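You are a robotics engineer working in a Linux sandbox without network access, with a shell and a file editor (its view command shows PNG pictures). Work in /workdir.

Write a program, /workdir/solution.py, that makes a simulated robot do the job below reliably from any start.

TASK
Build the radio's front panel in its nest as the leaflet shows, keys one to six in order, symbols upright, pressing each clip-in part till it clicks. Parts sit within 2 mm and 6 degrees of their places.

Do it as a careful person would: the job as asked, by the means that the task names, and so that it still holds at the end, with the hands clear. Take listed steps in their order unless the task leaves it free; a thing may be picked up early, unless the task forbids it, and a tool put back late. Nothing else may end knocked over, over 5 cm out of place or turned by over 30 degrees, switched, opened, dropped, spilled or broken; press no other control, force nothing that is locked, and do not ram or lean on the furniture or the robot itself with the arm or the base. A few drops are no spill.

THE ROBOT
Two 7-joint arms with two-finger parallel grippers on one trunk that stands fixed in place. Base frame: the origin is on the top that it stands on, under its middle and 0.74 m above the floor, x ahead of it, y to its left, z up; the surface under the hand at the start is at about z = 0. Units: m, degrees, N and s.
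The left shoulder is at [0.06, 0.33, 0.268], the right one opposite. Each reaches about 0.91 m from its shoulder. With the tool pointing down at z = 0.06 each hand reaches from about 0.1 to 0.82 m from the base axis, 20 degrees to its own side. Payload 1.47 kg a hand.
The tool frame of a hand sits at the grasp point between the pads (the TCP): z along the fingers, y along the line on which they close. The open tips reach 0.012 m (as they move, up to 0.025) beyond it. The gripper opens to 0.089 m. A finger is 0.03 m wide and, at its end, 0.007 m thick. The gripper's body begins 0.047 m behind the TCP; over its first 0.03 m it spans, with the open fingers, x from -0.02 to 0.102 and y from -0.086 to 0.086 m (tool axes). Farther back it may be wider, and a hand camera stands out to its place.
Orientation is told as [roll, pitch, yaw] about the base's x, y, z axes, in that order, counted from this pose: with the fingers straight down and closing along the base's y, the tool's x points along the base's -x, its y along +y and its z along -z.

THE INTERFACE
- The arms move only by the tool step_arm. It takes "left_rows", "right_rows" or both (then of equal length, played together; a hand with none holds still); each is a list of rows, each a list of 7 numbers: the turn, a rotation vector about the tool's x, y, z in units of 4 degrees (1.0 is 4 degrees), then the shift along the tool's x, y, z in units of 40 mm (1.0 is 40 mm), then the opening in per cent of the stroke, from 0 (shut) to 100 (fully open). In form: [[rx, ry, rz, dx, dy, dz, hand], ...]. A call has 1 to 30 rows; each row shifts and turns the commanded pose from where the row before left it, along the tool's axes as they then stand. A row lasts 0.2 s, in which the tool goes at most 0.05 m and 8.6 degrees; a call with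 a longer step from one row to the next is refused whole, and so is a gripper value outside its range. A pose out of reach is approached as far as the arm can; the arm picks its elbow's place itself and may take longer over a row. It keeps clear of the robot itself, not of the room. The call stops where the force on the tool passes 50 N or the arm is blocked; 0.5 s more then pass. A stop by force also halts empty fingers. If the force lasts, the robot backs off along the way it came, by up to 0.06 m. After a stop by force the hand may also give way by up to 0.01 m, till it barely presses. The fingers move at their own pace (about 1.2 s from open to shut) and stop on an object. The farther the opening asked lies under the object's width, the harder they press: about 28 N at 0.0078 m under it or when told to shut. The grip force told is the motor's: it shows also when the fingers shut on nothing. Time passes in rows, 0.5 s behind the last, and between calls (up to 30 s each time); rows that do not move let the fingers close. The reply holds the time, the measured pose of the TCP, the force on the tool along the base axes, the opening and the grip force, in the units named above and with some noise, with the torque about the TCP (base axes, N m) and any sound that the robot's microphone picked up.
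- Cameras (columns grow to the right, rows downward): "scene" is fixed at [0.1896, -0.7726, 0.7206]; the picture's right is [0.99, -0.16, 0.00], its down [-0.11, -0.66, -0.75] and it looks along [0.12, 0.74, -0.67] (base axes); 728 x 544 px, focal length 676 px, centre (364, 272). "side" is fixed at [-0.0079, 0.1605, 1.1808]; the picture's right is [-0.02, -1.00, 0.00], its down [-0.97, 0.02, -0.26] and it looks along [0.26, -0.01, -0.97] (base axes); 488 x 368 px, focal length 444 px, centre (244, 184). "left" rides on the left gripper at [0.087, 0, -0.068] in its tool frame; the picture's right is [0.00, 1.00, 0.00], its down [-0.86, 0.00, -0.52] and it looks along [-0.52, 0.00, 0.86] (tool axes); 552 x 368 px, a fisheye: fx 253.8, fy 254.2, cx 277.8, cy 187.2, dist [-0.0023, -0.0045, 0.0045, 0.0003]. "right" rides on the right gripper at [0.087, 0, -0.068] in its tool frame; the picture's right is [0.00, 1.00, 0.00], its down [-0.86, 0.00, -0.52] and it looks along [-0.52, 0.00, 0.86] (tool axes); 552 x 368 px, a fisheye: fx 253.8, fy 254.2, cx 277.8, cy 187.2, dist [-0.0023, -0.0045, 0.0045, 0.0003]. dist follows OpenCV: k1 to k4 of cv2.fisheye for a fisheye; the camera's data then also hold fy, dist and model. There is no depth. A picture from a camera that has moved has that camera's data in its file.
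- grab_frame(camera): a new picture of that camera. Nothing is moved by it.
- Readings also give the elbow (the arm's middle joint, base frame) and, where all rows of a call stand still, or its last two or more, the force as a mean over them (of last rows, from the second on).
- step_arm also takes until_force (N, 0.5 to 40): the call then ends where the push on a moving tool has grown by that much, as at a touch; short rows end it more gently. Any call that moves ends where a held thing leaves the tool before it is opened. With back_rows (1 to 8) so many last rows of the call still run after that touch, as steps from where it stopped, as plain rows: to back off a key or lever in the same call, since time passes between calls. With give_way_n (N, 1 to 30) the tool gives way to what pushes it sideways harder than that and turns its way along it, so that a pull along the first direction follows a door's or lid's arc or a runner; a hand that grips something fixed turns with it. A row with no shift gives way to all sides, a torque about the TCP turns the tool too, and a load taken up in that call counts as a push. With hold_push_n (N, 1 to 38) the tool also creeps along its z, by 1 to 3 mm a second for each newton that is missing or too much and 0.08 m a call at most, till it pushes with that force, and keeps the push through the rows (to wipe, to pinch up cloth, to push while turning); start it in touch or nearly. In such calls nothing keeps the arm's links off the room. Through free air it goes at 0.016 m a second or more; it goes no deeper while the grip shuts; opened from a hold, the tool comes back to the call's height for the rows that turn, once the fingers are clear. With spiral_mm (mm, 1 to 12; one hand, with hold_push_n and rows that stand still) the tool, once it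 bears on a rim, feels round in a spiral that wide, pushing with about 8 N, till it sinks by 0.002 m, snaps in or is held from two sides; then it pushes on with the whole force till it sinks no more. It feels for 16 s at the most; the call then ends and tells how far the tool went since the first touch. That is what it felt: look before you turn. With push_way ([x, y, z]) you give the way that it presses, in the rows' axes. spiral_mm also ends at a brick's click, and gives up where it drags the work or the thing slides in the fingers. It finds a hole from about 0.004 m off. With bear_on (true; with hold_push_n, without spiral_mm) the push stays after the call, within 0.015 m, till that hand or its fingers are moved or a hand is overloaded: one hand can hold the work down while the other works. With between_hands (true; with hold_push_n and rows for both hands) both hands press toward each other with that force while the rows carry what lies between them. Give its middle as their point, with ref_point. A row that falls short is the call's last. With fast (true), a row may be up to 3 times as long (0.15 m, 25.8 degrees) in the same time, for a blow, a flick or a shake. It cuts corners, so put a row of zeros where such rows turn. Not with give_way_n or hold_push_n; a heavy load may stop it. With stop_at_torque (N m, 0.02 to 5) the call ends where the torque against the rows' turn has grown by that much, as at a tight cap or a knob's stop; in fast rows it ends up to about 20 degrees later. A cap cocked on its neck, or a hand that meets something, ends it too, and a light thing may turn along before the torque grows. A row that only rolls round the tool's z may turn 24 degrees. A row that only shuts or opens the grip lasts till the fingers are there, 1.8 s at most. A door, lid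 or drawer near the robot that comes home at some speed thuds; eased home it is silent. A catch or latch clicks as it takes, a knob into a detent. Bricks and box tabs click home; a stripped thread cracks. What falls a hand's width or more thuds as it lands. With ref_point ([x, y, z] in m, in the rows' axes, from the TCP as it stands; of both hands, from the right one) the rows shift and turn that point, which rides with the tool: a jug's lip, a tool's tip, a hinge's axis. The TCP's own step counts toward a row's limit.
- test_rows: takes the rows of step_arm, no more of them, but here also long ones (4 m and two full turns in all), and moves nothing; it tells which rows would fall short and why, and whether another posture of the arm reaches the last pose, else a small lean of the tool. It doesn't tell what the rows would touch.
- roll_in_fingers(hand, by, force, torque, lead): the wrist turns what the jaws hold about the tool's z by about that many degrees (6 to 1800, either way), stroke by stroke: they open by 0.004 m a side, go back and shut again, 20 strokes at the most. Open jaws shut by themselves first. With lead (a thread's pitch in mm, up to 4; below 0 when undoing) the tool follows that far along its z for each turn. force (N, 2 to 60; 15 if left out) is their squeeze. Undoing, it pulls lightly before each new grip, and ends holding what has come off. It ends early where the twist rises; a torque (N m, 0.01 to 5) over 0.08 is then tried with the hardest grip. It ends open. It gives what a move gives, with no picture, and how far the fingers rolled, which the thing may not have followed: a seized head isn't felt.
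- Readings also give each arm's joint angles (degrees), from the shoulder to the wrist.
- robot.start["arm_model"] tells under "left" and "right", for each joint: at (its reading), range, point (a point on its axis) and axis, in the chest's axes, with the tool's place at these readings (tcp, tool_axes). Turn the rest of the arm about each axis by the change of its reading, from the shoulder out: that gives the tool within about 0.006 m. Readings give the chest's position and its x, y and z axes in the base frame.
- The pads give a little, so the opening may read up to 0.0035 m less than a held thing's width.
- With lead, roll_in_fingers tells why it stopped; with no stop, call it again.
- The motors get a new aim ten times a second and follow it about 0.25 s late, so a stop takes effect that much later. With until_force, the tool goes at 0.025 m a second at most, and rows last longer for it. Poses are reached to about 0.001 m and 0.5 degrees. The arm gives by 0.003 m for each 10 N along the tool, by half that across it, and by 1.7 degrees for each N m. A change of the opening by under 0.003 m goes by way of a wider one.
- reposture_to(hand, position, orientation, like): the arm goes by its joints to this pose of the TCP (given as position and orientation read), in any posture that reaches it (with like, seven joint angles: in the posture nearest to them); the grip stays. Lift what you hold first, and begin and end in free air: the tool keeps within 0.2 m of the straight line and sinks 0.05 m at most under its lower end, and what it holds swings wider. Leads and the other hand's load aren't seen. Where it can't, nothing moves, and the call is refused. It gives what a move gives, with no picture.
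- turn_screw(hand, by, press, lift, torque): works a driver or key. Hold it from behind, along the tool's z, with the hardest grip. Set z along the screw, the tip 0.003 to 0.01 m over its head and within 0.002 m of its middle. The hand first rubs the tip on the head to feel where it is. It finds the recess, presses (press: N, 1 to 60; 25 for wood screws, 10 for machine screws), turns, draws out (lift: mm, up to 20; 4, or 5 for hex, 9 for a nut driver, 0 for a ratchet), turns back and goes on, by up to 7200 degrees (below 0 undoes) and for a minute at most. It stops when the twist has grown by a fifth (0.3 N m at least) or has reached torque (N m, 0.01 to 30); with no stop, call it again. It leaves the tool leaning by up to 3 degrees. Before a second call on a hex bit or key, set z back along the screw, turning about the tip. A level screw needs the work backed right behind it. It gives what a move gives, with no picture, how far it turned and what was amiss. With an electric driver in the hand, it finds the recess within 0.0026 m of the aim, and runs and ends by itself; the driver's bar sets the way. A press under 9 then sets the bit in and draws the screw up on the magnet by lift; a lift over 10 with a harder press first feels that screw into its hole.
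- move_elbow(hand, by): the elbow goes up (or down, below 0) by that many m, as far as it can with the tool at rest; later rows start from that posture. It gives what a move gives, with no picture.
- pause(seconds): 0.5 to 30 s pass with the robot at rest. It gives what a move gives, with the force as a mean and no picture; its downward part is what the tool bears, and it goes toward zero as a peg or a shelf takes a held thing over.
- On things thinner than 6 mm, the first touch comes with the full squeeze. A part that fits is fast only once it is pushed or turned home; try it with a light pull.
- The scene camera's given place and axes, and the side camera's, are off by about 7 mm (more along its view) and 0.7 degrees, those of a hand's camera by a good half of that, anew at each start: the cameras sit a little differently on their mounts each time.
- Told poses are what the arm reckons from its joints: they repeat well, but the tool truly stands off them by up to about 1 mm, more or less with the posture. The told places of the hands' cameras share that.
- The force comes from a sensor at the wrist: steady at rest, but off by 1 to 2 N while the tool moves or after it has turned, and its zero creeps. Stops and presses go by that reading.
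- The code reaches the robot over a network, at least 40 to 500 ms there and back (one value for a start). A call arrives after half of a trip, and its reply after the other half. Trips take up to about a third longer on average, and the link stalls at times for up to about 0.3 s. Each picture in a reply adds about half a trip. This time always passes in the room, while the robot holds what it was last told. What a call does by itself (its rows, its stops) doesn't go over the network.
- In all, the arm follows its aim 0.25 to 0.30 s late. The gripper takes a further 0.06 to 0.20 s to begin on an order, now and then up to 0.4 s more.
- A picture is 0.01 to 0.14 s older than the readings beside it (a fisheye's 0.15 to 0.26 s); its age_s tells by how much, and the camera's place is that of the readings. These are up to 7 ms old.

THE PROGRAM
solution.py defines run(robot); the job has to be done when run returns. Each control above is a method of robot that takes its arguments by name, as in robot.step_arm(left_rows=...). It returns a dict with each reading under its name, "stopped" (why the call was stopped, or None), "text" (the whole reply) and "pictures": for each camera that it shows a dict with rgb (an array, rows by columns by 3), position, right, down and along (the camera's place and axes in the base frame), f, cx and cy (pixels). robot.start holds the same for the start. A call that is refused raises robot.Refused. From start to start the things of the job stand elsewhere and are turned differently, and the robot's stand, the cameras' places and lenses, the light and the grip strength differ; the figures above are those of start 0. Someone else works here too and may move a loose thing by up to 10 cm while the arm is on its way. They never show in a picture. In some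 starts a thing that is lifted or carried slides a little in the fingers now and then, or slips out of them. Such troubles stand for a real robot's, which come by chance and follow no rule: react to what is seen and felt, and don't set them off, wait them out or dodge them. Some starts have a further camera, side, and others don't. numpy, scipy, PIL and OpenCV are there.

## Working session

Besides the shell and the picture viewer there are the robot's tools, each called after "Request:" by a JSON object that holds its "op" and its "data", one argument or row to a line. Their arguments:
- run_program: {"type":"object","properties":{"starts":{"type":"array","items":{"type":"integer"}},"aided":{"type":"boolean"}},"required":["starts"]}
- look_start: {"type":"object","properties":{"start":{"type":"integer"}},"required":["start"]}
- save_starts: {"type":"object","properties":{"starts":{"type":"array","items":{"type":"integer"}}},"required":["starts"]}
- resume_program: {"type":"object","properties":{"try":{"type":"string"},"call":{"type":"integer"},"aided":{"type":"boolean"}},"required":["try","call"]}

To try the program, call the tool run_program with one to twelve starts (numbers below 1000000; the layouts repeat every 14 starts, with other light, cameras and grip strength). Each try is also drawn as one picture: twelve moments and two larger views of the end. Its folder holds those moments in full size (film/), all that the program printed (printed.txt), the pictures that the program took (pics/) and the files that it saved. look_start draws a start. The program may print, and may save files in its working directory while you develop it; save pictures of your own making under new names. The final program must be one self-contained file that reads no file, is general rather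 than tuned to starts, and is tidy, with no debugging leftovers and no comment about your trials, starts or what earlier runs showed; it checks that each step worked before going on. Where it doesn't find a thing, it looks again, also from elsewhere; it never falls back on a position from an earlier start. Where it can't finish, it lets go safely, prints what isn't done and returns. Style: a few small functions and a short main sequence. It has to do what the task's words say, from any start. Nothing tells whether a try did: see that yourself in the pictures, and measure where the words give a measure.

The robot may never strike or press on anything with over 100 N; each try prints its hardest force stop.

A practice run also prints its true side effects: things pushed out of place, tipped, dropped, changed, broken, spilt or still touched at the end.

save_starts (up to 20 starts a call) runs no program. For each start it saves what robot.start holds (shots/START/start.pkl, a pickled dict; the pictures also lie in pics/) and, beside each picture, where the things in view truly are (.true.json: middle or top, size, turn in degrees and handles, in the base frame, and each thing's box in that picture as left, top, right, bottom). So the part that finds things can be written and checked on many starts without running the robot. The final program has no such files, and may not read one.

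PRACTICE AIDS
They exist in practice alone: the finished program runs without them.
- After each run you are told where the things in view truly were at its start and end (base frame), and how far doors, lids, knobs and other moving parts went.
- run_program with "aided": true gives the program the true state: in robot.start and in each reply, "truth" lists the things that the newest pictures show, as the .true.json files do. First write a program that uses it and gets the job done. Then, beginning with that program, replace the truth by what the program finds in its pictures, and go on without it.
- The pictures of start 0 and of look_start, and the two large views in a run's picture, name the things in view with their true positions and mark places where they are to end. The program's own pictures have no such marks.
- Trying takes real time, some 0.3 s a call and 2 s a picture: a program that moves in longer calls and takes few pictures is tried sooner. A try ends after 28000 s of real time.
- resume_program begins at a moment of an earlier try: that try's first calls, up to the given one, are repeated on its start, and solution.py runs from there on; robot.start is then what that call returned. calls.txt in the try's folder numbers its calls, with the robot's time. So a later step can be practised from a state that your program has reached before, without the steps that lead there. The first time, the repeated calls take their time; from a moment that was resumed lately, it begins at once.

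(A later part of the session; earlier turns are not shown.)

```bash
cd /workdir && wc -l src/*.py && cat src/a_geo.py src/b_shapes.py
```

```text
   74 src/a_geo.py
  158 src/b_shapes.py
  209 src/c_vision.py
  104 src/d_kin.py
  188 src/e_arm.py
  128 src/f_cell.py
  133 src/g_find.py
  167 src/h_job.py
   75 src/z_dev.py
 1236 total
"""Builds the radio's front panel in its nest, part by part, in the leaflet's order.

A part's own frame has its origin in the middle of its underside, x to the right and y up as its
symbol is read.  Shapes are given in mm; poses are 4 x 4 matrices in m in the base frame.
"""
import functools
import itertools
from contextlib import suppress
from dataclasses import dataclass

import cv2
import numpy as np
from numpy.linalg import inv, norm
from scipy.sparse.csgraph import dijkstra
from scipy.spatial.distance import cdist
from scipy.spatial.transform import Rotation

MM = 1e-3
DOWN = np.diag([-1.0, 1.0, -1.0, 1.0])  # the tool's axes with the fingers straight down
STROKE = 0.0888


# ---------------------------------------------------------------- geometry

def twist(v):
    """The pose with the shift v[:3] and the rotation vector v[3:]."""
    T = np.eye(4)
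    T[:3, :3] = cv2.Rodrigues(np.array(v[3:], float))[0]
    T[:3, 3] = v[:3]
    return T


def pose(x=0.0, y=0.0, z=0.0, yaw=0.0):
    return twist([x, y, z, 0, 0, np.radians(yaw)])


def turn(roll=0.0, pitch=0.0):
    return twist([0, 0, 0, np.radians(roll), np.radians(pitch), 0])


def apply(T, points):
    return np.asarray(points) @ T[:3, :3].T + T[:3, 3]


def rotvec(T):
    return Rotation.from_matrix(T[..., :3, :3]).as_rotvec()


def heading(v):
    return np.degrees(np.arctan2(v[..., 1], v[..., 0]))


def wrap(angle):
    return (angle + 180) % 360 - 180


def grid(*axes):
    return np.array(list(itertools.product(*axes)), float)


def fingertip(gap):
    """How far the fingertips reach beyond the TCP at this opening."""
    return np.interp(gap, [0, 0.012, 0.025, 0.0359, 0.0489, 0.0667, STROKE],
                     [0.024, 0.025, 0.025, 0.0242, 0.0229, 0.0192, 0.0121])


def box_gaps(balls, box):
    """Each ball's distance from a box, given as (frame, lowest corner, highest corner)."""
    frame, low, high = box
    centres = apply(inv(frame), balls[..., :3])
    beyond = np.maximum(low - centres, centres - high)
    return norm(np.maximum(beyond, 0), axis=-1) + np.minimum(beyond.max(-1), 0) - balls[..., 3]


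# ---------------------------------------------------------------- shapes

BENCH = np.float32([85, 120, 155])
WHITE, GREY, BLACK, BEIGE = (185, 182, 172), (120, 118, 112), (30, 30, 33), (150, 143, 130)
RED, BLUE, NAVY, ORANGE, GREEN = (160, 35, 35), (30, 55, 130), (45, 52, 95), (210, 110, 50), (35, 85, 45)
ANY = (np.nan,) * 3  # a colour that can't be relied on


def rect(width, depth, x=0, y=0):
    return np.array([[-1, -1], [1, -1], [1, 1], [-1, 1]]) * [width / 2, depth / 2] + [x, y]


def disc(diameter, x=0, y=0):
    angles = np.arange(32) * np.pi / 16
    return np.c_[np.cos(angles), np.sin(angles)] * diameter / 2 + [x, y]


class Prism:
    """An upright block with a convex outline and convex holes.  A shape is a list of these."""

    def __init__(self, outline, low, high, top, side=None, holes=()):
        self.loops = [loop * MM for loop in (outline, *holes)]
        self.z = np.array([low, high]) * MM
        self.top, self.side = top, side or top
        points, ways = [], []
        for loop in self.loops:
            lower, upper = (np.c_[loop, np.full(len(loop), z)] for z in self.z)
            lines = list(zip(upper, np.roll(upper, 1, 0)))
            if high - low > 0.3:
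                lines += [*zip(lower, np.roll(lower, 1, 0)), *zip(lower, upper)]
            for a, b in lines:
                count = int(norm(b - a) / (1.5 * MM)) + 1
                points.append(np.linspace(a, b, 2 * count + 1)[1::2])
                ways.append(np.tile((b - a) / norm(b - a), (count, 1)))
        self.edges = np.stack([np.vstack(points), np.vstack(ways)], 1)

    def cast(self, eye, rays):
        """How far each ray goes till it meets the block, and whether it meets its top."""
        def span(loop):
            normals = (np.roll(loop, -1, 0) - loop)[:, ::-1] * [1, -1]
            rate = normals @ rays[:, :2].T + 1e-15
            t = np.sum(normals * (loop - eye[:2]), 1, keepdims=True) / rate
            return np.where(rate < 0, t, -99).max(0), np.where(rate > 0, t, 99).min(0)

        to_bottom, to_top = (self.z[:, None] - eye[2]) / (rays[:, 2] + 1e-15)
        enter, leave = span(self.loops[0])
        enter, leave = np.maximum(enter, np.minimum(to_bottom, to_top)), np.minimum(leave, np.maximum(to_bottom, to_top))
        for hole in self.loops[1:]:
            a, b = span(hole)
            enter = np.where((a < enter) & (enter < b), b, enter)
        return np.where((enter < leave) & (enter > 0), enter, np.inf), enter == to_top


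def trace(scene, eye, rays):
    """The distance and the colour that each ray meets in a list of (shape, pose)."""
    depth, colour = np.full(len(rays), np.inf), np.tile(BENCH, (len(rays), 1))
    for shape, T in scene:
        local = apply(inv(T), eye), rays @ T[:3, :3]
        for prism in shape:
            distance, on_top = prism.cast(*local)
            nearer = distance < depth
            depth[nearer] = distance[nearer]
            colour[nearer] = np.where(on_top[nearer, None], prism.top, prism.side)
    return depth, colour


def finger_shape(gap):
    y, z = gap / 2 / MM, fingertip(gap) / MM
    return [Prism(rect(width + 3, thick + 2, 0, side * (y + thick / 2)), z - far, z - near + 1, ANY)
            for side in (-1, 1) for width, thick, near, far in ((30, 7, 0, 45), (32, 15, 13, 45), (40, 90, 33, 100))
            ] + [Prism(rect(70, 130), -100, -47, ANY)]


def key_shape(width, depth, colour):
    return [Prism(rect(width, depth), 0, 18, colour), Prism(rect(width - 1.8, depth - 1.8), 18, 19, colour)]


KEY_SEATS = [(22 * i - 55, -46) for i in range(6)]
SHAFTS = [(-96, -32), (96, -32)]
NEST = [Prism(rect(274, 163), 0, 11.3, BEIGE, ANY), Prism(rect(242, 131), 19, 20.4, GREEN),
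        Prism(rect(243, 132), 11.3, 28.6, BLACK, holes=[rect(235, 124.6)]),
        Prism(rect(131.3, 19.3, 0, -46), 20.4, 26.2, WHITE, GREY, [rect(17.3, 15.3, *at) for at in KEY_SEATS]),
        *(Prism(rect(w + 4, d + 4, x, y), 20.4, top, WHITE, GREY, [rect(w, d, x, y)])
          for w, d, x, y, top in ((101, 45, 0, 16, 27.6), (29.3, 17.3, -92, 20, 26.2), (23.3, 17.3, 92, 20, 26.2))),
        *(Prism(rect(16, 26, *at), 0, 26, ANY) for at in grid((-129, 129), (-50, 50))),
        *(Prism(rect(width, width, *at), 0, top, ANY) for at in SHAFTS for width, top in ((15, 39), (7, 52)))]
GUIDE = [Prism(rect(100, 44), 0, 4, WHITE, GREY)]
DISPLAY = [Prism(rect(100, 44), 0, 13.4, WHITE, GREY), Prism(rect(98.6, 42.6), 13.4, 14, WHITE),
           Prism(rect(94.3, 33.2, 0, 2.1), 14, 14.05, NAVY), Prism(rect(40, 4.4, 0, -18), 14, 14.05, ORANGE)]
NUMBER_KEY, POWER_KEY, EJECT_KEY = key_shape(16, 14, BLACK), key_shape(28, 16, RED), key_shape(22, 16, BLUE)
BEZEL = [Prism(rect(243, 132), 0, 5.5, BLACK, holes=[
             rect(101.6, 45.7, 0, 16), rect(127.8, 15.7, 0, -46), rect(29.6, 17.6, -92, 20), rect(23.6, 17.6, 92, 20),
             *(disc(16.5, *at) for at in SHAFTS)]),
         Prism(rect(80, 12, 0, -22), 5.5, 17, BLACK), Prism(rect(141, 15, 0, 53), 5.5, 10, BLACK, holes=[rect(137, 11, 0, 53)])]
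TRIM = [Prism(rect(136, 10), 0, 12, WHITE, ANY), Prism(rect(126, 2.6), 12, 12.05, BLACK)]
RING = [Prism(disc(41), 0, 8, WHITE, ANY, [disc(35)]), Prism(disc(40), 0, 2.2, WHITE, ANY, [disc(16.7)])]
KNOB = [Prism(disc(31), 0, 18, BLACK), Prism(disc(29), 18, 19, BLACK), Prism(disc(25), 19, 19.05, WHITE, holes=[disc(21.5)])]
LEAFLET = [Prism(rect(420, 80, 0, 40), -0.1, 0, BEIGE), Prism(rect(400, 80, 0, 52), 0, 0.1, ANY),
           Prism(rect(480, 60, 0, 110), 0, 0.1, ANY)]
LEAFLET_LEAN = turn(roll=60)
LEAFLET_OUTLINE = [Prism(rect(436, 324, 0, 152), -5, 3, ANY), Prism(rect(436, 150, 0, 90), -175, 0, ANY)]
NEST_OUTLINE = [Prism(rect(277, 166), 0, 12, ANY), Prism(rect(276, 135), 12, 35, ANY)]

# The keys' symbols as pen strokes: x, y, x, y ... in tenths of a mm.
DIGITS = [[[-23, 22, 2, 35, 2, -34], [-21, -34, 23, -34]],
          [[-21, 23, -13, 33, 0, 36, 15, 32, 21, 20, 14, 5, -12, -16, -22, -33, 22, -33]],
          [[-21, 24, -12, 34, 0, 36, 15, 32, 20, 21, 13, 7, -4, 1, 14, -4, 22, -18, 15, -32, 0, -36, -14, -32, -22, -22]],
          [[11, -35, 11, 35, 6, 35, -27, -17, 25, -17]],
          [[17, 35, -19, 35, -21, 3, 2, 9, 17, 3, 23, -13, 16, -29, -1, -35, -14, -32, -22, -23]],
          [[18, 27, 2, 36, -14, 29, -21, 8, -21, -14, -13, -31, 1, -36, 16, -30, 22, -14, 16, 2, 2, 8, -19, -2]]]
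POWER = [disc(76, 0, -4)[np.arange(33) % 32], [0, 0, 0, 53]]
EJECT = [[-34, -2, 34, -2, 0, 39, -34, -2, 10, 14, 0, 22], [-40, -32, 40, -32, 40, -39, -40, -39]]


@dataclass(eq=False)
class Part:
    """A part and how it is fitted.  Lengths are in mm."""

    name: str
    shape: list
    size: tuple
    seat: tuple          # where its underside ends, in the nest's frame
    tips: tuple          # where the fingertips hold it, in its own frame
    across: float        # its width there
    entry: float         # the height over its seat from which it can meet what it fits
    turns: tuple = (0,)  # the ways round that it may sit
    symbol: list = None
    clips: bool = True
    fall: float = 0      # how far over its seat the fingers have to let it go
    squeeze: float = 10  # how much narrower than it the fingers are told to close

    @property
    def width(self):
        return self.across * MM

    def poses(self, cell):
        """The ways it may lie on the bench or on its rest, as finely as a picture with such cells tells them apart."""
        sweep = 90 if self.shape is NUMBER_KEY else 180 if self.symbol else 360 / len(self.turns)
        count = 1 if self.turns == ANY_WAY else int(np.radians(sweep) * self.size[0] * MM / (3 * cell)) + 1
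        heights = (0, 0.01) if self.shape is GUIDE else (0,)
        return [pose(z=z, yaw=sweep * i / count) for z in heights for i in range(count)]


ANY_WAY = tuple(range(0, 360, 20))
PARTS = [Part("light guide", GUIDE, (100, 44, 4), (0, 16, 20.4), (0, 0, -0.5), 44, 11, (0, 180), clips=False, fall=8.5, squeeze=4),
         Part("display", DISPLAY, (100, 44, 14), (0, 16, 24.4), (0, 0, 5.5), 44, 6),
         *(Part(f"key {i + 1}", NUMBER_KEY, (16, 14, 19), (*at, 20.4), (2.5, 0, 9), 14, 9, symbol=DIGITS[i])
           for i, at in enumerate(KEY_SEATS)),
         Part("power key", POWER_KEY, (28, 16, 19), (-92, 20, 20.4), (0, 0, 9), 16, 9, symbol=POWER),
         Part("eject key", EJECT_KEY, (22, 16, 19), (92, 20, 20.4), (0, 0, 9), 16, 9, symbol=EJECT),
         Part("bezel", BEZEL, (243, 132, 17), (0, 0, 28.4), (0, -22, 7.5), 12, 14),
         Part("slot trim", TRIM, (136, 10, 12), (0, 53, 34.2), (0, 0, 6.5), 10, 8, (0, 180)),
         *(Part(f"{side} ring", RING, (41, 41, 8), (*at, 34), (0, 0, 1.5), 41, 8, ANY_WAY, clips=False)
           for side, at in zip(("left", "right"), SHAFTS)),
         *(Part(f"{side} knob", KNOB, (31, 31, 19), (*at, 38.5), (0, 0, 8), 31, 15, ANY_WAY)
           for side, at in zip(("left", "right"), SHAFTS))]
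```

```bash
cd /workdir && cat src/c_vision.py
```

```text
# ---------------------------------------------------------------- pictures

CAMERA = np.array([[0, -0.8557, -0.5175, 0.0865], [1, 0, 0, 0], [0, -0.5175, 0.8557, -0.068], [0, 0, 0, 1]])
MARGIN = 0.012  # of bare bench that is expected around a thing


def ramp(x, low, high):
    return np.clip((x - low) / (high - low), 0, 1)


def tints(rgb):
    """How much lighter, bluer and greener than the bench a colour is."""
    r, g, b = np.moveaxis(np.log((np.maximum(rgb, 0) + 12) / (BENCH + 12)), -1, 0)
    return (r + g + b) / 3, b - r, g - (r + b) / 2


def features(rgb):
    """Per pixel: not bench, light or dark, red or blue, green.  All are zero on the bench."""
    light, blue, green = tints(rgb)
    unlike = ramp(norm([blue, 2 * green, 0.6 * (light - np.clip(light, -0.35, 0))], axis=0), 0.17, 0.37)
    kinds = [np.ones_like(light), 0.9 * ramp(light, -0.6, 0.1) - 0.45,
             ramp(-blue, 0.8, 1.3) - ramp(blue, -0.1, 0.3), ramp(green, 0.1, 0.3)]
    return np.float32(np.stack(kinds, -1) * unlike[..., None])


def balanced(rgb):
    """The picture with its colour cast and shading taken out, so that the bench has its own colour."""
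    soft = cv2.GaussianBlur(rgb, (0, 0), 1.5)
    colour = BENCH
    for blue_limit, green_limit in ((0.3, 0.12), (0.2, 0.07)):
        light, blue, green = tints(soft * BENCH / colour)
        bench = (abs(blue) < blue_limit) & (abs(green) < green_limit) & (light > -0.6)
        if bench.any():
            colour = np.median(soft[bench], 0)
    sums = np.dstack([soft * bench[..., None], bench])
    sums = cv2.blur(cv2.blur(sums, (55, 55)), (55, 55))
    return rgb * BENCH * (sums[..., 3:] + 0.03) / (sums[..., :3] + 0.03 * colour)


def sample(image, pixels, how=cv2.INTER_LINEAR):
    return cv2.remap(image, np.float32(pixels), None, how)


class View:
    """A picture from a hand's camera, and where it was taken."""

    def __init__(self, picture, tool, mount, gap, body):
        self.rgb = balanced(np.float32(picture["rgb"]))
        self.features = features(cv2.GaussianBlur(self.rgb, (0, 0), 0.6))
        self.focal = np.array([picture["f"], picture["fy"]])
        self.centre = np.array([picture["cx"], picture["cy"]]) - 0.4
        self.bend = np.r_[picture["dist"][::-1], 1]
        self.tool, self.mount, self.body = tool, mount, body
        self.hand = [(finger_shape(gap), tool)]

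    @property
    def camera(self):
        return self.tool @ self.mount

    @property
    def eye(self):
        return self.camera[:3, 3]

    def lens(self, points):
        """Pixels of points given in the camera's frame."""
        radius = norm(points[..., :2], axis=-1, keepdims=True) + 1e-12
        angle = np.arctan2(radius, points[..., 2:])
        return self.centre + self.focal * points[..., :2] / radius * angle * np.polyval(self.bend, angle ** 2)

    def project(self, points):
        return self.lens(apply(inv(self.camera), points))

    def rays(self, pixels):
        """Directions of pixels in the camera's frame."""
        flat = (pixels - self.centre) / self.focal
        angle = radius = norm(flat, axis=-1, keepdims=True) + 1e-12
        for _ in range(4):
            angle = radius / np.polyval(self.bend, angle ** 2)
        return np.concatenate([flat / radius * np.sin(angle), np.cos(angle)], -1)

    def inside(self, pixels):
        size = np.array(self.rgb.shape[1::-1])
        return ((pixels > 4) & (pixels < size - 5)).all(-1) & (norm(pixels - self.centre, axis=-1) < 0.475 * size[0])

    def sees(self, points, scene=()):
        """Which points are in the picture, on a line to the bench that misses the robot and the scene."""
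        seen = self.inside(self.project(points))
        rays = points[seen] - self.eye
        rays *= -self.eye[2] / rays[:, 2:]
        free, lengths = trace([*self.hand, *scene], self.eye, rays)[0] > 1, np.sum(rays ** 2, 1)
        for centre, radius in zip(self.body[:, :3] - self.eye, self.body[:, 3]):
            nearest = np.clip(rays @ centre / lengths, 0, 1)
            free &= nearest * (nearest * lengths - 2 * rays @ centre) + centre @ centre > radius ** 2
        seen[seen] = free
        return seen

    def edges(self, shape, T, reach, scene=()):
        """Where the edges of a shape, at T in the camera's frame, are found within reach pixels."""
        points, ways = np.vstack([prism.edges for prism in shape]).swapaxes(0, 1)
        shown = self.inside(self.lens(apply(T, points)))
        points, ways = points[shown], ways[shown]
        pixels = self.lens(apply(T, points))
        across = (self.lens(apply(T, points + 1e-5 * ways)) - pixels)[:, ::-1] * [-1, 1]
        across /= norm(across, axis=1, keepdims=True) + 1e-12
        beside = pixels[:, None] + np.c_[[-1.5, -0.03, 0.03, 1.5]] * across[:, None]
        scene = [(shape, T)] + [(s, inv(self.camera) @ place) for s, place in (*self.hand, *scene)]
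        depth, colour = trace(scene, np.zeros(3), self.rays(beside.reshape(-1, 2)))
        jumps = np.diff(colour.reshape(-1, 4, 3), axis=1)
        sizes = norm(jumps, axis=2)
        plain = (sizes[:, 1] > 25) & (sizes[:, 0] + sizes[:, 2] < 1)
        plain &= depth.reshape(-1, 4)[:, 1:3].min(1) > norm(apply(T, points), axis=1) - 0.5 * MM
        points, pixels, across = points[plain], pixels[plain], across[plain]
        offset, strength = self.steepest(pixels, across, jumps[plain, 1] / sizes[plain, 1:2], reach)
        return points, pixels + offset[:, None] * across, across, ramp(strength, 3, 20)

    def steepest(self, pixels, across, contrast, reach):
        """Where, on a short line through each pixel, the colour changes fastest in the expected way."""
        if not len(pixels):
            return np.zeros(0), np.zeros(0)
        steps = np.arange(-reach - 0.5, reach + 0.51, 0.25)
        colours = sample(self.rgb, pixels[:, None] + steps[:, None] * across[:, None], cv2.INTER_CUBIC)
        profile = np.einsum("nsc,nc->ns", colours, contrast)
        slope = profile[:, 4:] - profile[:, :-4]
        best = slope[:, 1:-1].argmax(1) + 1
        before, peak, after = (slope[np.arange(len(best)), best + k] for k in (-1, 0, 1))
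        offset = steps[best + 2] + 0.125 * np.clip((before - after) / (before - 2 * peak + after - 1e-6), -1, 1)
        bleed = 0.25 * np.sign(contrast.sum(1))  # light bleeds into the darker side
        return offset + bleed, np.where(peak >= np.maximum(before, after), peak, 0)


def fit_edges(views, shape, place, spread, reaches, scene=()):
    """The numbers x, each about as large as its spread, that lay the shape's edges on those seen.

    place(x) gives the shape's pose in each view's camera frame.  The share of edges found is returned too.
    """
    def misfit(x):
        return np.concatenate([np.sum((view.lens(apply(T, points)) - pixels) * across, 1)
                               for view, T, (points, pixels, across, _) in zip(views, place(x * spread), found)])

    x, unit = np.zeros(len(spread)), np.eye(len(spread))
    for reach in reaches:
        found = [view.edges(shape, T, reach, scene) for view, T in zip(views, place(x * spread))]
        strength = np.concatenate([edges[3] for edges in found])
        before = error = misfit(x)
        J = np.transpose([misfit(x + 1e-3 * e) - before for e in unit]) / 1e-3
        for power in (1, 1, 2, 2, 2, 2):
            weight = 4 * strength / (1 + (4 * error / reach) ** 2) ** power
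            step = -np.linalg.solve(J.T @ (J * weight[:, None]) + unit, J.T @ (weight * before) + x)
            error = before + J @ step
        x = x + step
    return x * spread, np.sum((abs(error) < 0.8) & (strength > 0)) / (len(error) + 3)


def refine(views, shape, T, spread, reaches=(5, 3, 2, 1.5), scene=()):
    """The pose near T whose edges fit the views.  spread: mm and degrees along and about the shape's axes."""
    x, share = fit_edges(views, shape, lambda x: [inv(view.camera) @ T @ twist(x) for view in views],
                         np.r_[np.multiply(spread[:3], MM), np.radians(spread[3:])], reaches, scene)
    return T @ twist(x), share


def patch(frame, half, cell):
    """A square of points in the frame's x-y plane, as rows (y) by columns (x)."""
    steps = cell * np.arange(-round(half / cell), round(half / cell) + 1)
    return apply(frame, np.stack(np.meshgrid(steps, steps, [0]), -1)[:, :, 0])


def extent(shape):
    return max(norm(prism.edges[:, 0], axis=1).max() for prism in shape)


def likeness(seen, known, shape, T, points, eye):
    """How well, from 0 to 1, each window of the seen features looks like the shape as it shows on the points from eye."""
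    drawn = features(trace([(shape, T)], eye, (points - eye).reshape(-1, 3))[1].reshape(points.shape))
    margin = np.ones([2 * round(MARGIN / norm(points[0, 1] - points[0, 0])) + 1] * 2)
    counts = cv2.dilate(np.float32(drawn[..., 0] > 0), margin) * ~np.isnan(drawn[..., 0])
    drawn, seen = np.nan_to_num(drawn), seen * known[..., None]
    power = np.sum(drawn ** 2, -1)
    both = cv2.matchTemplate(np.dstack([np.sum(seen ** 2, -1), known]), np.dstack([counts, 0.8 * power]), cv2.TM_CCORR)
    return 2 * cv2.matchTemplate(seen, drawn, cv2.TM_CCORR) / (both + 0.2 * power.sum())


def match(view, shape, poses, middle, radius, cell, scene=()):
    """The best fit, within radius of middle, of the shape in any of the poses (given about x = y = 0)."""
    places, window = patch(pose(*middle), radius, cell), patch(pose(*middle), 1.1 * extent(shape) + MARGIN, cell)
    points = patch(pose(*middle), cell * (len(places) // 2 + len(window) // 2), cell)
    seen, known = sample(view.features, view.project(points)), view.sees(points, scene)
    scores = np.array([likeness(seen, known, shape, pose(*middle[:2]) @ T, window, view.eye) for T in poses])
    best, row, column = np.unravel_index(scores.argmax(), scores.shape)
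    return pose(*places[row, column, :2]) @ poses[best], scores.max()


def read_symbol(view, T, parts):
    """Guesses, best first, of which key stands at T: how well its symbol fits, the key and its pose."""
    def detail(image):
        return image - cv2.GaussianBlur(image, (0, 0), 9)

    guesses = []
    for yaw in (0, 90, 180, 270):
        top = patch(T @ pose(z=0.019, yaw=yaw), 0.0075, 0.0001)
        seen = detail(cv2.GaussianBlur(sample(view.rgb, view.project(top), cv2.INTER_CUBIC).mean(-1), (0, 0), 2))
        for part in parts:
            drawn = np.zeros((151, 151), np.float32)
            cv2.polylines(drawn, [np.int32(np.reshape(stroke, (-1, 2)) + 75.5) for stroke in part.symbol], False, 1, 15)
            scores = cv2.matchTemplate(seen[10:-10, 10:-10], detail(cv2.GaussianBlur(drawn, (0, 0), 5))[28:-28, 28:-28], cv2.TM_CCOEFF_NORMED)
            _, score, _, at = cv2.minMaxLoc(scores)
            guesses.append((score, part, T @ pose(yaw=yaw) @ pose(*np.subtract(at, 18) * 0.0001)))
    return sorted(guesses, key=lambda guess: -guess[0])
```

```bash
cd /workdir && cat src/d_kin.py src/e_arm.py
```

```text
# ---------------------------------------------------------------- the robot's body

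# Balls that cover the left arm in the SQUARE posture: link, place from the shoulder, radius.
SQUARE = np.array([0.0, 0, 0, 90, 0, 90, 0])
ARM_BALLS = np.array([
    (1, 0, -40, 0, 52), (1, 0, -75, 0, 55), (1, 0, -80, 60, 48), (1, 0, -70, 120, 50), (1, 0, -10, 125, 50),
    (1, 0, 0, 180, 48), (2, 0, 25, 215, 66), (2, 15, 75, 250, 46), (2, 52, 85, 293, 50), (3, 52, 30, 293, 48),
    (3, 60, -10, 300, 68), (3, 100, 0, 345, 48), (3, 150, 0, 370, 46), (4, 205, 0, 370, 44),
    (4, 255, 10, 370, 42), (4, 300, 45, 370, 34), (4, 345, 65, 370, 36), (4, 395, 55, 370, 45),
    (5, 395, 0, 370, 48), (5, 435, 0, 370, 48), (5, 471, 0, 365, 48), (5, 471, 0, 320, 42), (5, 471, 0, 280, 42)])
HAND_BALLS = [(0, 0, -120, 40), (0, 0, -90, 38), (0, 25, -70, 30), (0, -25, -70, 30), (-38, 0, -100, 27),
              (93, 0, -81, 22), (65, 0, -108, 14)]
TRUNK_BALLS = ([(0, 0, z, 52) for z in (5, 35)] + [(x, 0, 100, 36) for x in range(-85, 51, 27)]
               + [(-8 - 7.2 * i, 0, 110 + 33 * i, 28) for i in range(20)])


def hand_balls(gap):
    """Balls that cover a hand, in the tool frame."""
    y, z = gap / 2 / MM, fingertip(gap) / MM
    finger = [(x, y + 3.5, z - 4, 4) for x in (-12, -6, 0, 6, 12)]
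    finger += [(x, y + 7, z - up, 8) for x in (-9, 0, 9) for up in (20, 33)]
    finger += [(0, y + 20, z - 52, 20), (0, 0.8 * y + 30, z - 72, 22)]
    return np.vstack([HAND_BALLS, finger, np.multiply(finger, [1, -1, 1, 1])]) * MM


def ball_gaps(moving, fixed):
    """Each moving ball's least distance from the fixed ones."""
    fixed = fixed.reshape(-1, 4)
    gaps = (cdist(moving[..., :3].reshape(-1, 3), fixed[:, :3]) - fixed[:, 3]).min(1)
    return gaps.reshape(moving.shape[:-1]) - moving[..., 3]


class Chain:
    """The kinematics of one arm.  The methods take many postures (rows of joint angles) at once."""

    def __init__(self, start, side):
        model = start["arm_model"][side]
        chest, self.tool = pose(*start["chest position"]), pose(*model["tcp"])
        chest[:3, :3], self.tool[:3, :3] = np.transpose(start["chest axes"]), np.transpose(model["tool_axes"])
        self.tool = chest @ self.tool
        self.at, self.range = np.array(model["at"]), np.array(model["range"])
        self.point = apply(chest, model["point"])
        self.axis = model["axis"] @ chest[:3, :3].T / norm(model["axis"], axis=1, keepdims=True)
        self.shoulder, self.outward = self.point[0], np.sign(self.point[0, 1])
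        centres = self.shoulder + ARM_BALLS[:, 1:4] * [1, self.outward, 1] * MM
        self.centres = self.carry(inv(self.frames(SQUARE))[:, ARM_BALLS[:, 0]], centres)[0]
        self.column = np.array([(*self.shoulder[:2], z, 0.052 if z else 0.068)
                                for z in np.linspace(0, self.shoulder[2], 11)])

    @staticmethod
    def carry(frames, points):
        return (frames[..., :3, :3] @ points[..., None])[..., 0] + frames[..., :3, 3]

    def frames(self, q):
        """How each link has moved from the posture that the model was given in."""
        angles = np.radians(np.atleast_2d(q) - self.at)[..., None, None]
        K = np.cross(np.eye(3), self.axis[:, None])
        F = np.tile(np.eye(4), (len(angles), 7, 1, 1))
        F[..., :3, :3] += np.sin(angles) * K + (1 - np.cos(angles)) * (K @ K)
        F[..., :3, 3] = self.point - self.carry(F, self.point)
        for i in range(1, 7):
            F[:, i] = F[:, i - 1] @ F[:, i]
        return F

    def poses(self, q):
        return self.frames(q)[:, 6] @ self.tool

    def balls(self, q, hand):
        """Balls (x, y, z, radius) that cover the arm, followed by those of the hand."""
        F = self.frames(q)
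        centres = np.hstack([self.carry(F[:, ARM_BALLS[:, 0]], self.centres),
                             self.carry(F[:, 6:] @ self.tool, hand[:, :3])])
        return np.dstack([centres, np.tile(np.r_[ARM_BALLS[:, 4] * MM, hand[:, 3]], (len(F), 1))])

    def guess(self, targets, swivel=0):
        """Postures with the elbow up that face the targets, the upper arm turned by swivel."""
        facing, sign = heading(targets[:, :3, 3] - self.shoulder), np.sign(self.axis[0, 2])
        q = np.tile([0.0, 0, 0, 110, 0, 70, 0], (len(targets), 1))
        q[:, 0], q[:, 2] = sign * facing - swivel, swivel
        q[:, 6] = -sign * wrap(heading(targets[:, :3, 1]) + 90 - facing)
        return q

    def solve(self, targets, q):
        """The postures near q that reach the targets, and which of them do so within the joints' ranges."""
        q = np.array(np.broadcast_to(q, (len(targets), 7)))
        todo = np.arange(len(q))
        for _ in range(30):
            F = self.frames(q[todo])
            now = F[:, 6] @ self.tool
            error = np.c_[targets[todo, :3, 3] - now[:, :3, 3], 0.2 * rotvec(targets[todo] @ inv(now))]
            axes = (F[..., :3, :3] @ self.axis[..., None])[..., 0]
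            Jt = np.dstack([np.cross(axes, now[:, None, :3, 3] - self.carry(F, self.point)), 0.2 * axes])
            step = np.degrees(Jt @ np.linalg.solve(Jt.swapaxes(1, 2) @ Jt + 1e-4 * np.eye(6), error[..., None]))[..., 0]
            q[todo] += step * 25 / np.maximum(abs(step).max(1, keepdims=True), 25)
            todo = todo[norm(error, axis=1) > 3e-4]
            if not len(todo):
                break
        middle = self.range.mean(1)
        q = wrap(q - middle) + middle
        reached = (abs(q - middle) < np.ptp(self.range, axis=1) / 2 - 5).all(1)
        reached[todo] = False
        return q, reached


# ---------------------------------------------------------------- moving

class Trouble(Exception):
    """A step did not go as planned."""


class NoWay(Trouble):
    """An arm can't get to where it is wanted."""


def seconds(a, b):
    """About how long an arm takes from one posture to another."""
    return norm((a - b) * [1, 1, 1, 1, 1, 1, 0.7], axis=-1) / 50


class Arm:
    """One arm: its readings, the room around it, and its moves."""

    def __init__(self, cell, side):
        self.cell, self.side = cell, side
        self.chain = Chain(cell.state, side)
        self.aim, self.opening = self.tool, self.gap  # what it was last told
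        self.mount, self.nest, self.load, self.refused = CAMERA, None, [], []
        places = grid(range(-150, 151, 30), (0.22, 0.35, 0.5), (0.13, 0.25, 0.38))
        around = np.array([pose(*self.chain.shoulder[:2], z, azimuth * self.chain.outward) @ pose(radius, yaw=180) @ DOWN
                           for azimuth, radius, z in places])
        q, reached = self.chain.solve(around, self.chain.guess(around))
        self.stations, self.berths = q[reached], q[reached & (places[:, 0] >= -60)]

    def reading(self, name):
        return self.cell.state[f"{self.side}_{name}"]

    @property
    def tool(self):
        turned = Rotation.from_euler("xyz", self.reading("orientation"), degrees=True)
        return twist([*self.reading("position"), *turned.as_rotvec()]) @ DOWN

    @property
    def gap(self):
        return self.reading("finger_gap")

    @property
    def joints(self):
        return np.array(self.reading("joint angles"))

    @property
    def other(self):
        return next(arm for arm in self.cell.arms if arm is not self)

    def call(self, control, **arguments):
        """Work one of the robot's controls.  Tells why it was stopped, if it was."""
        reply = self.cell.state = getattr(self.cell.robot, control)(**arguments)
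        self.cell.sounds += str(reply.get("heard") or "")
        stopped = reply["stopped"] or ""
        if len(self.load) and (self.gap < self.opening + 0.0008 or "left the tool" in stopped):
            self.aim, self.load = self.tool, []
            self.cell.map.forget(self.tool[:3, 3], 0.2)
            raise Trouble("it is not in the fingers")
        return stopped

    def balls(self, q=None):
        return self.chain.balls(self.joints if q is None else q, np.vstack([hand_balls(self.gap), *self.load]))

    def clearance(self, balls, boxes, *others):
        """Per posture, the room to spare: to the rest of the robot, then to each box."""
        upper, lower = balls[:, :6, None], balls[:, None, 15:]
        itself = (norm(upper[..., :3] - lower[..., :3], axis=-1) - upper[..., 3] - lower[..., 3]).min((1, 2))
        body = [itself, ball_gaps(balls[:, 5:], self.cell.stand).min(1), *(ball_gaps(balls, o).min(1) for o in others)]
        return np.transpose([np.min(body, 0) - 0.014, *(box_gaps(balls, box).min(1) for box in boxes)])

    def waypoints(self, goal):
        """Postures that may lie on the way to goal: over the straight line, and all round the shoulder."""
        q = np.linspace(self.joints, goal, 5)
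        line = self.chain.poses(q)
        line[:, :3, 3] = np.linspace(line[0, :3, 3], line[-1, :3, 3], 5)
        q, reached = self.chain.solve(np.vstack([pose(z=z) @ line for z in (0.01, 0.04, 0.12)]), np.tile(q, (3, 1)))
        return np.vstack([q[reached], *(np.c_[self.stations[:, :6], np.full(len(self.stations), roll)]
                                        for roll in (self.joints[6], goal[6]))])

    def route(self, goal):
        """The quickest chain of postures to goal that keeps clear of everything and of hops that were refused."""
        def room(q):
            return self.clearance(self.balls(q), self.cell.airspace, other)

        @functools.cache
        def passable(i, j):
            a, b = nodes[[i, j]]
            q = np.linspace(a, b, int(abs(b - a).max() / 2) + 3)
            path, spare = self.chain.poses(q)[:, :3, 3], room(q)
            return ((spare > np.minimum(spare[0], 0) - 0.003).all()
                    and norm(path - np.linspace(path[0], path[-1], len(q)), axis=1).max() < 0.14
                    and path[:, 2].min() > path[[0, -1], 2].min() - 0.04
                    and all(seconds(a, c) + seconds(b, d) > 0.1 for c, d in self.refused))

        other, between = self.other.balls(), self.waypoints(goal)
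        nodes = np.vstack([self.joints, goal, between[room(between).min(1) > 0]])
        cost = 1 + seconds(nodes[:, None], nodes)
        for _ in range(600 if room(goal).min() > -0.003 else 0):
            time, onward = dijkstra(cost, indices=1, return_predecessors=True)
            if time[0] == np.inf:
                break
            chain = [0]
            while chain[-1] != 1:
                chain.append(onward[chain[-1]])
            blocked = [hop for hop in zip(chain, chain[1:]) if not passable(*hop)]
            if not blocked:
                return nodes[chain[1:]]
            for i, j in blocked:
                cost[i, j] = cost[j, i] = np.inf
        note("no route", self.side, self.joints, goal, room(goal).min())
        raise NoWay

    def travel(self, goal, tool):
        """Go through free air to a posture, and there to exactly this pose of the tool."""
        for _ in range(3):
            route = self.route(goal)
            try:
                for q, T in zip(route, [*self.chain.poses(route)[:-1], tool]):
                    angles = Rotation.from_matrix((T @ DOWN)[:3, :3]).as_euler("xyz", degrees=True)
                    stopped = self.call("reposture_to", hand=self.side, position=T[:3, 3].tolist(),
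                                        orientation=angles.tolist(), like=q.tolist())
                    self.aim = self.tool if stopped else T
                    if stopped:
                        raise Trouble(f"the {self.side} arm was stopped on its way")
                return
            except self.cell.robot.Refused:
                self.refused.append((self.joints, q))
        raise NoWay

    def give_way(self, needed):
        """Park where these balls have room, unless they have it already."""
        q = np.vstack([self.berths + np.eye(7)[6] * roll for roll in (-120, 0, 120)])
        q = np.vstack([self.joints, q[self.clearance(self.balls(q), self.cell.airspace, self.other.balls()).min(1) > 0.02]])
        crowding = np.exp(-np.maximum(ball_gaps(self.balls(q), needed), 0) / 0.02).sum(1)
        ranks = np.argsort(30 * crowding + seconds(q, q[0]) + 2 * (np.arange(len(q)) > 0))
        for best in itertools.takewhile(bool, ranks[:4]):
            with suppress(NoWay):
                return self.travel(q[best], self.chain.poses(q[best])[0])

    def go(self, postures, tool):
        """Travel to the first of the postures, with the other arm out of the way of them all."""
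        self.other.give_way(self.balls(np.vstack([np.linspace(self.joints, postures[0], 4)[1:-1], postures])))
        if self.clearance(self.balls(postures), [], self.other.balls()).min() < 0:
            note("crowded", self.side, postures[0])
            raise NoWay
        self.travel(postures[0], tool)

    def step(self, rows, **options):
        percent = min(100.0, 100 * self.opening / STROKE)
        return self.call("step_arm", **{f"{self.side}_rows": [[*map(float, row), percent] for row in rows]}, **options)

    def slide(self, target, pace=0.02, **options):
        """Move the tool straight to a pose, by pace in each row.  Tells why it stopped early, if it did."""
        change = inv(self.aim) @ target
        spin, shift = rotvec(change), change[:3, 3]
        count = min(30, 1 + int(max(norm(shift) / pace, norm(spin) / 0.12)))
        stopped = self.step([np.r_[np.degrees(spin) / 4, Rotation.from_rotvec(-spin * i / count).apply(shift) / 0.04] / count
                             for i in range(count)], **options)
        self.aim = self.tool if stopped else target
        return stopped

    def rise(self, height):
        self.slide(pose(z=height) @ self.aim, 0.014)

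    def push(self, depth, force, pace=0.001):
        """Go down by depth at most, till the tool meets this force.  Tells whether it met it."""
        start = self.aim
        stopped = self.slide(pose(z=-depth) @ start, pace, until_force=force)
        if "row's line" in stopped:
            self.aim = pose(z=self.tool[2, 3] - start[2, 3]) @ start
        return bool(stopped)

    def rub(self, rows, **options):
        """Play rows in which the tool finds its own height, and go on from where it ends."""
        self.step(rows, **options)
        self.aim = pose(*self.tool[:3, 3] - self.aim[:3, 3]) @ self.aim

    def grip(self, opening):
        self.opening = float(opening)
        self.step(np.zeros((1, 6)))

    def picture(self):
        self.call("pause", seconds=0.5)
        picture = self.cell.robot.grab_frame(camera=self.side)["pictures"][self.side]
        body = np.vstack([self.cell.stand, self.balls()[0, :len(ARM_BALLS)], *self.other.balls()])
        return View(picture, self.tool, self.mount, self.gap, body)
```

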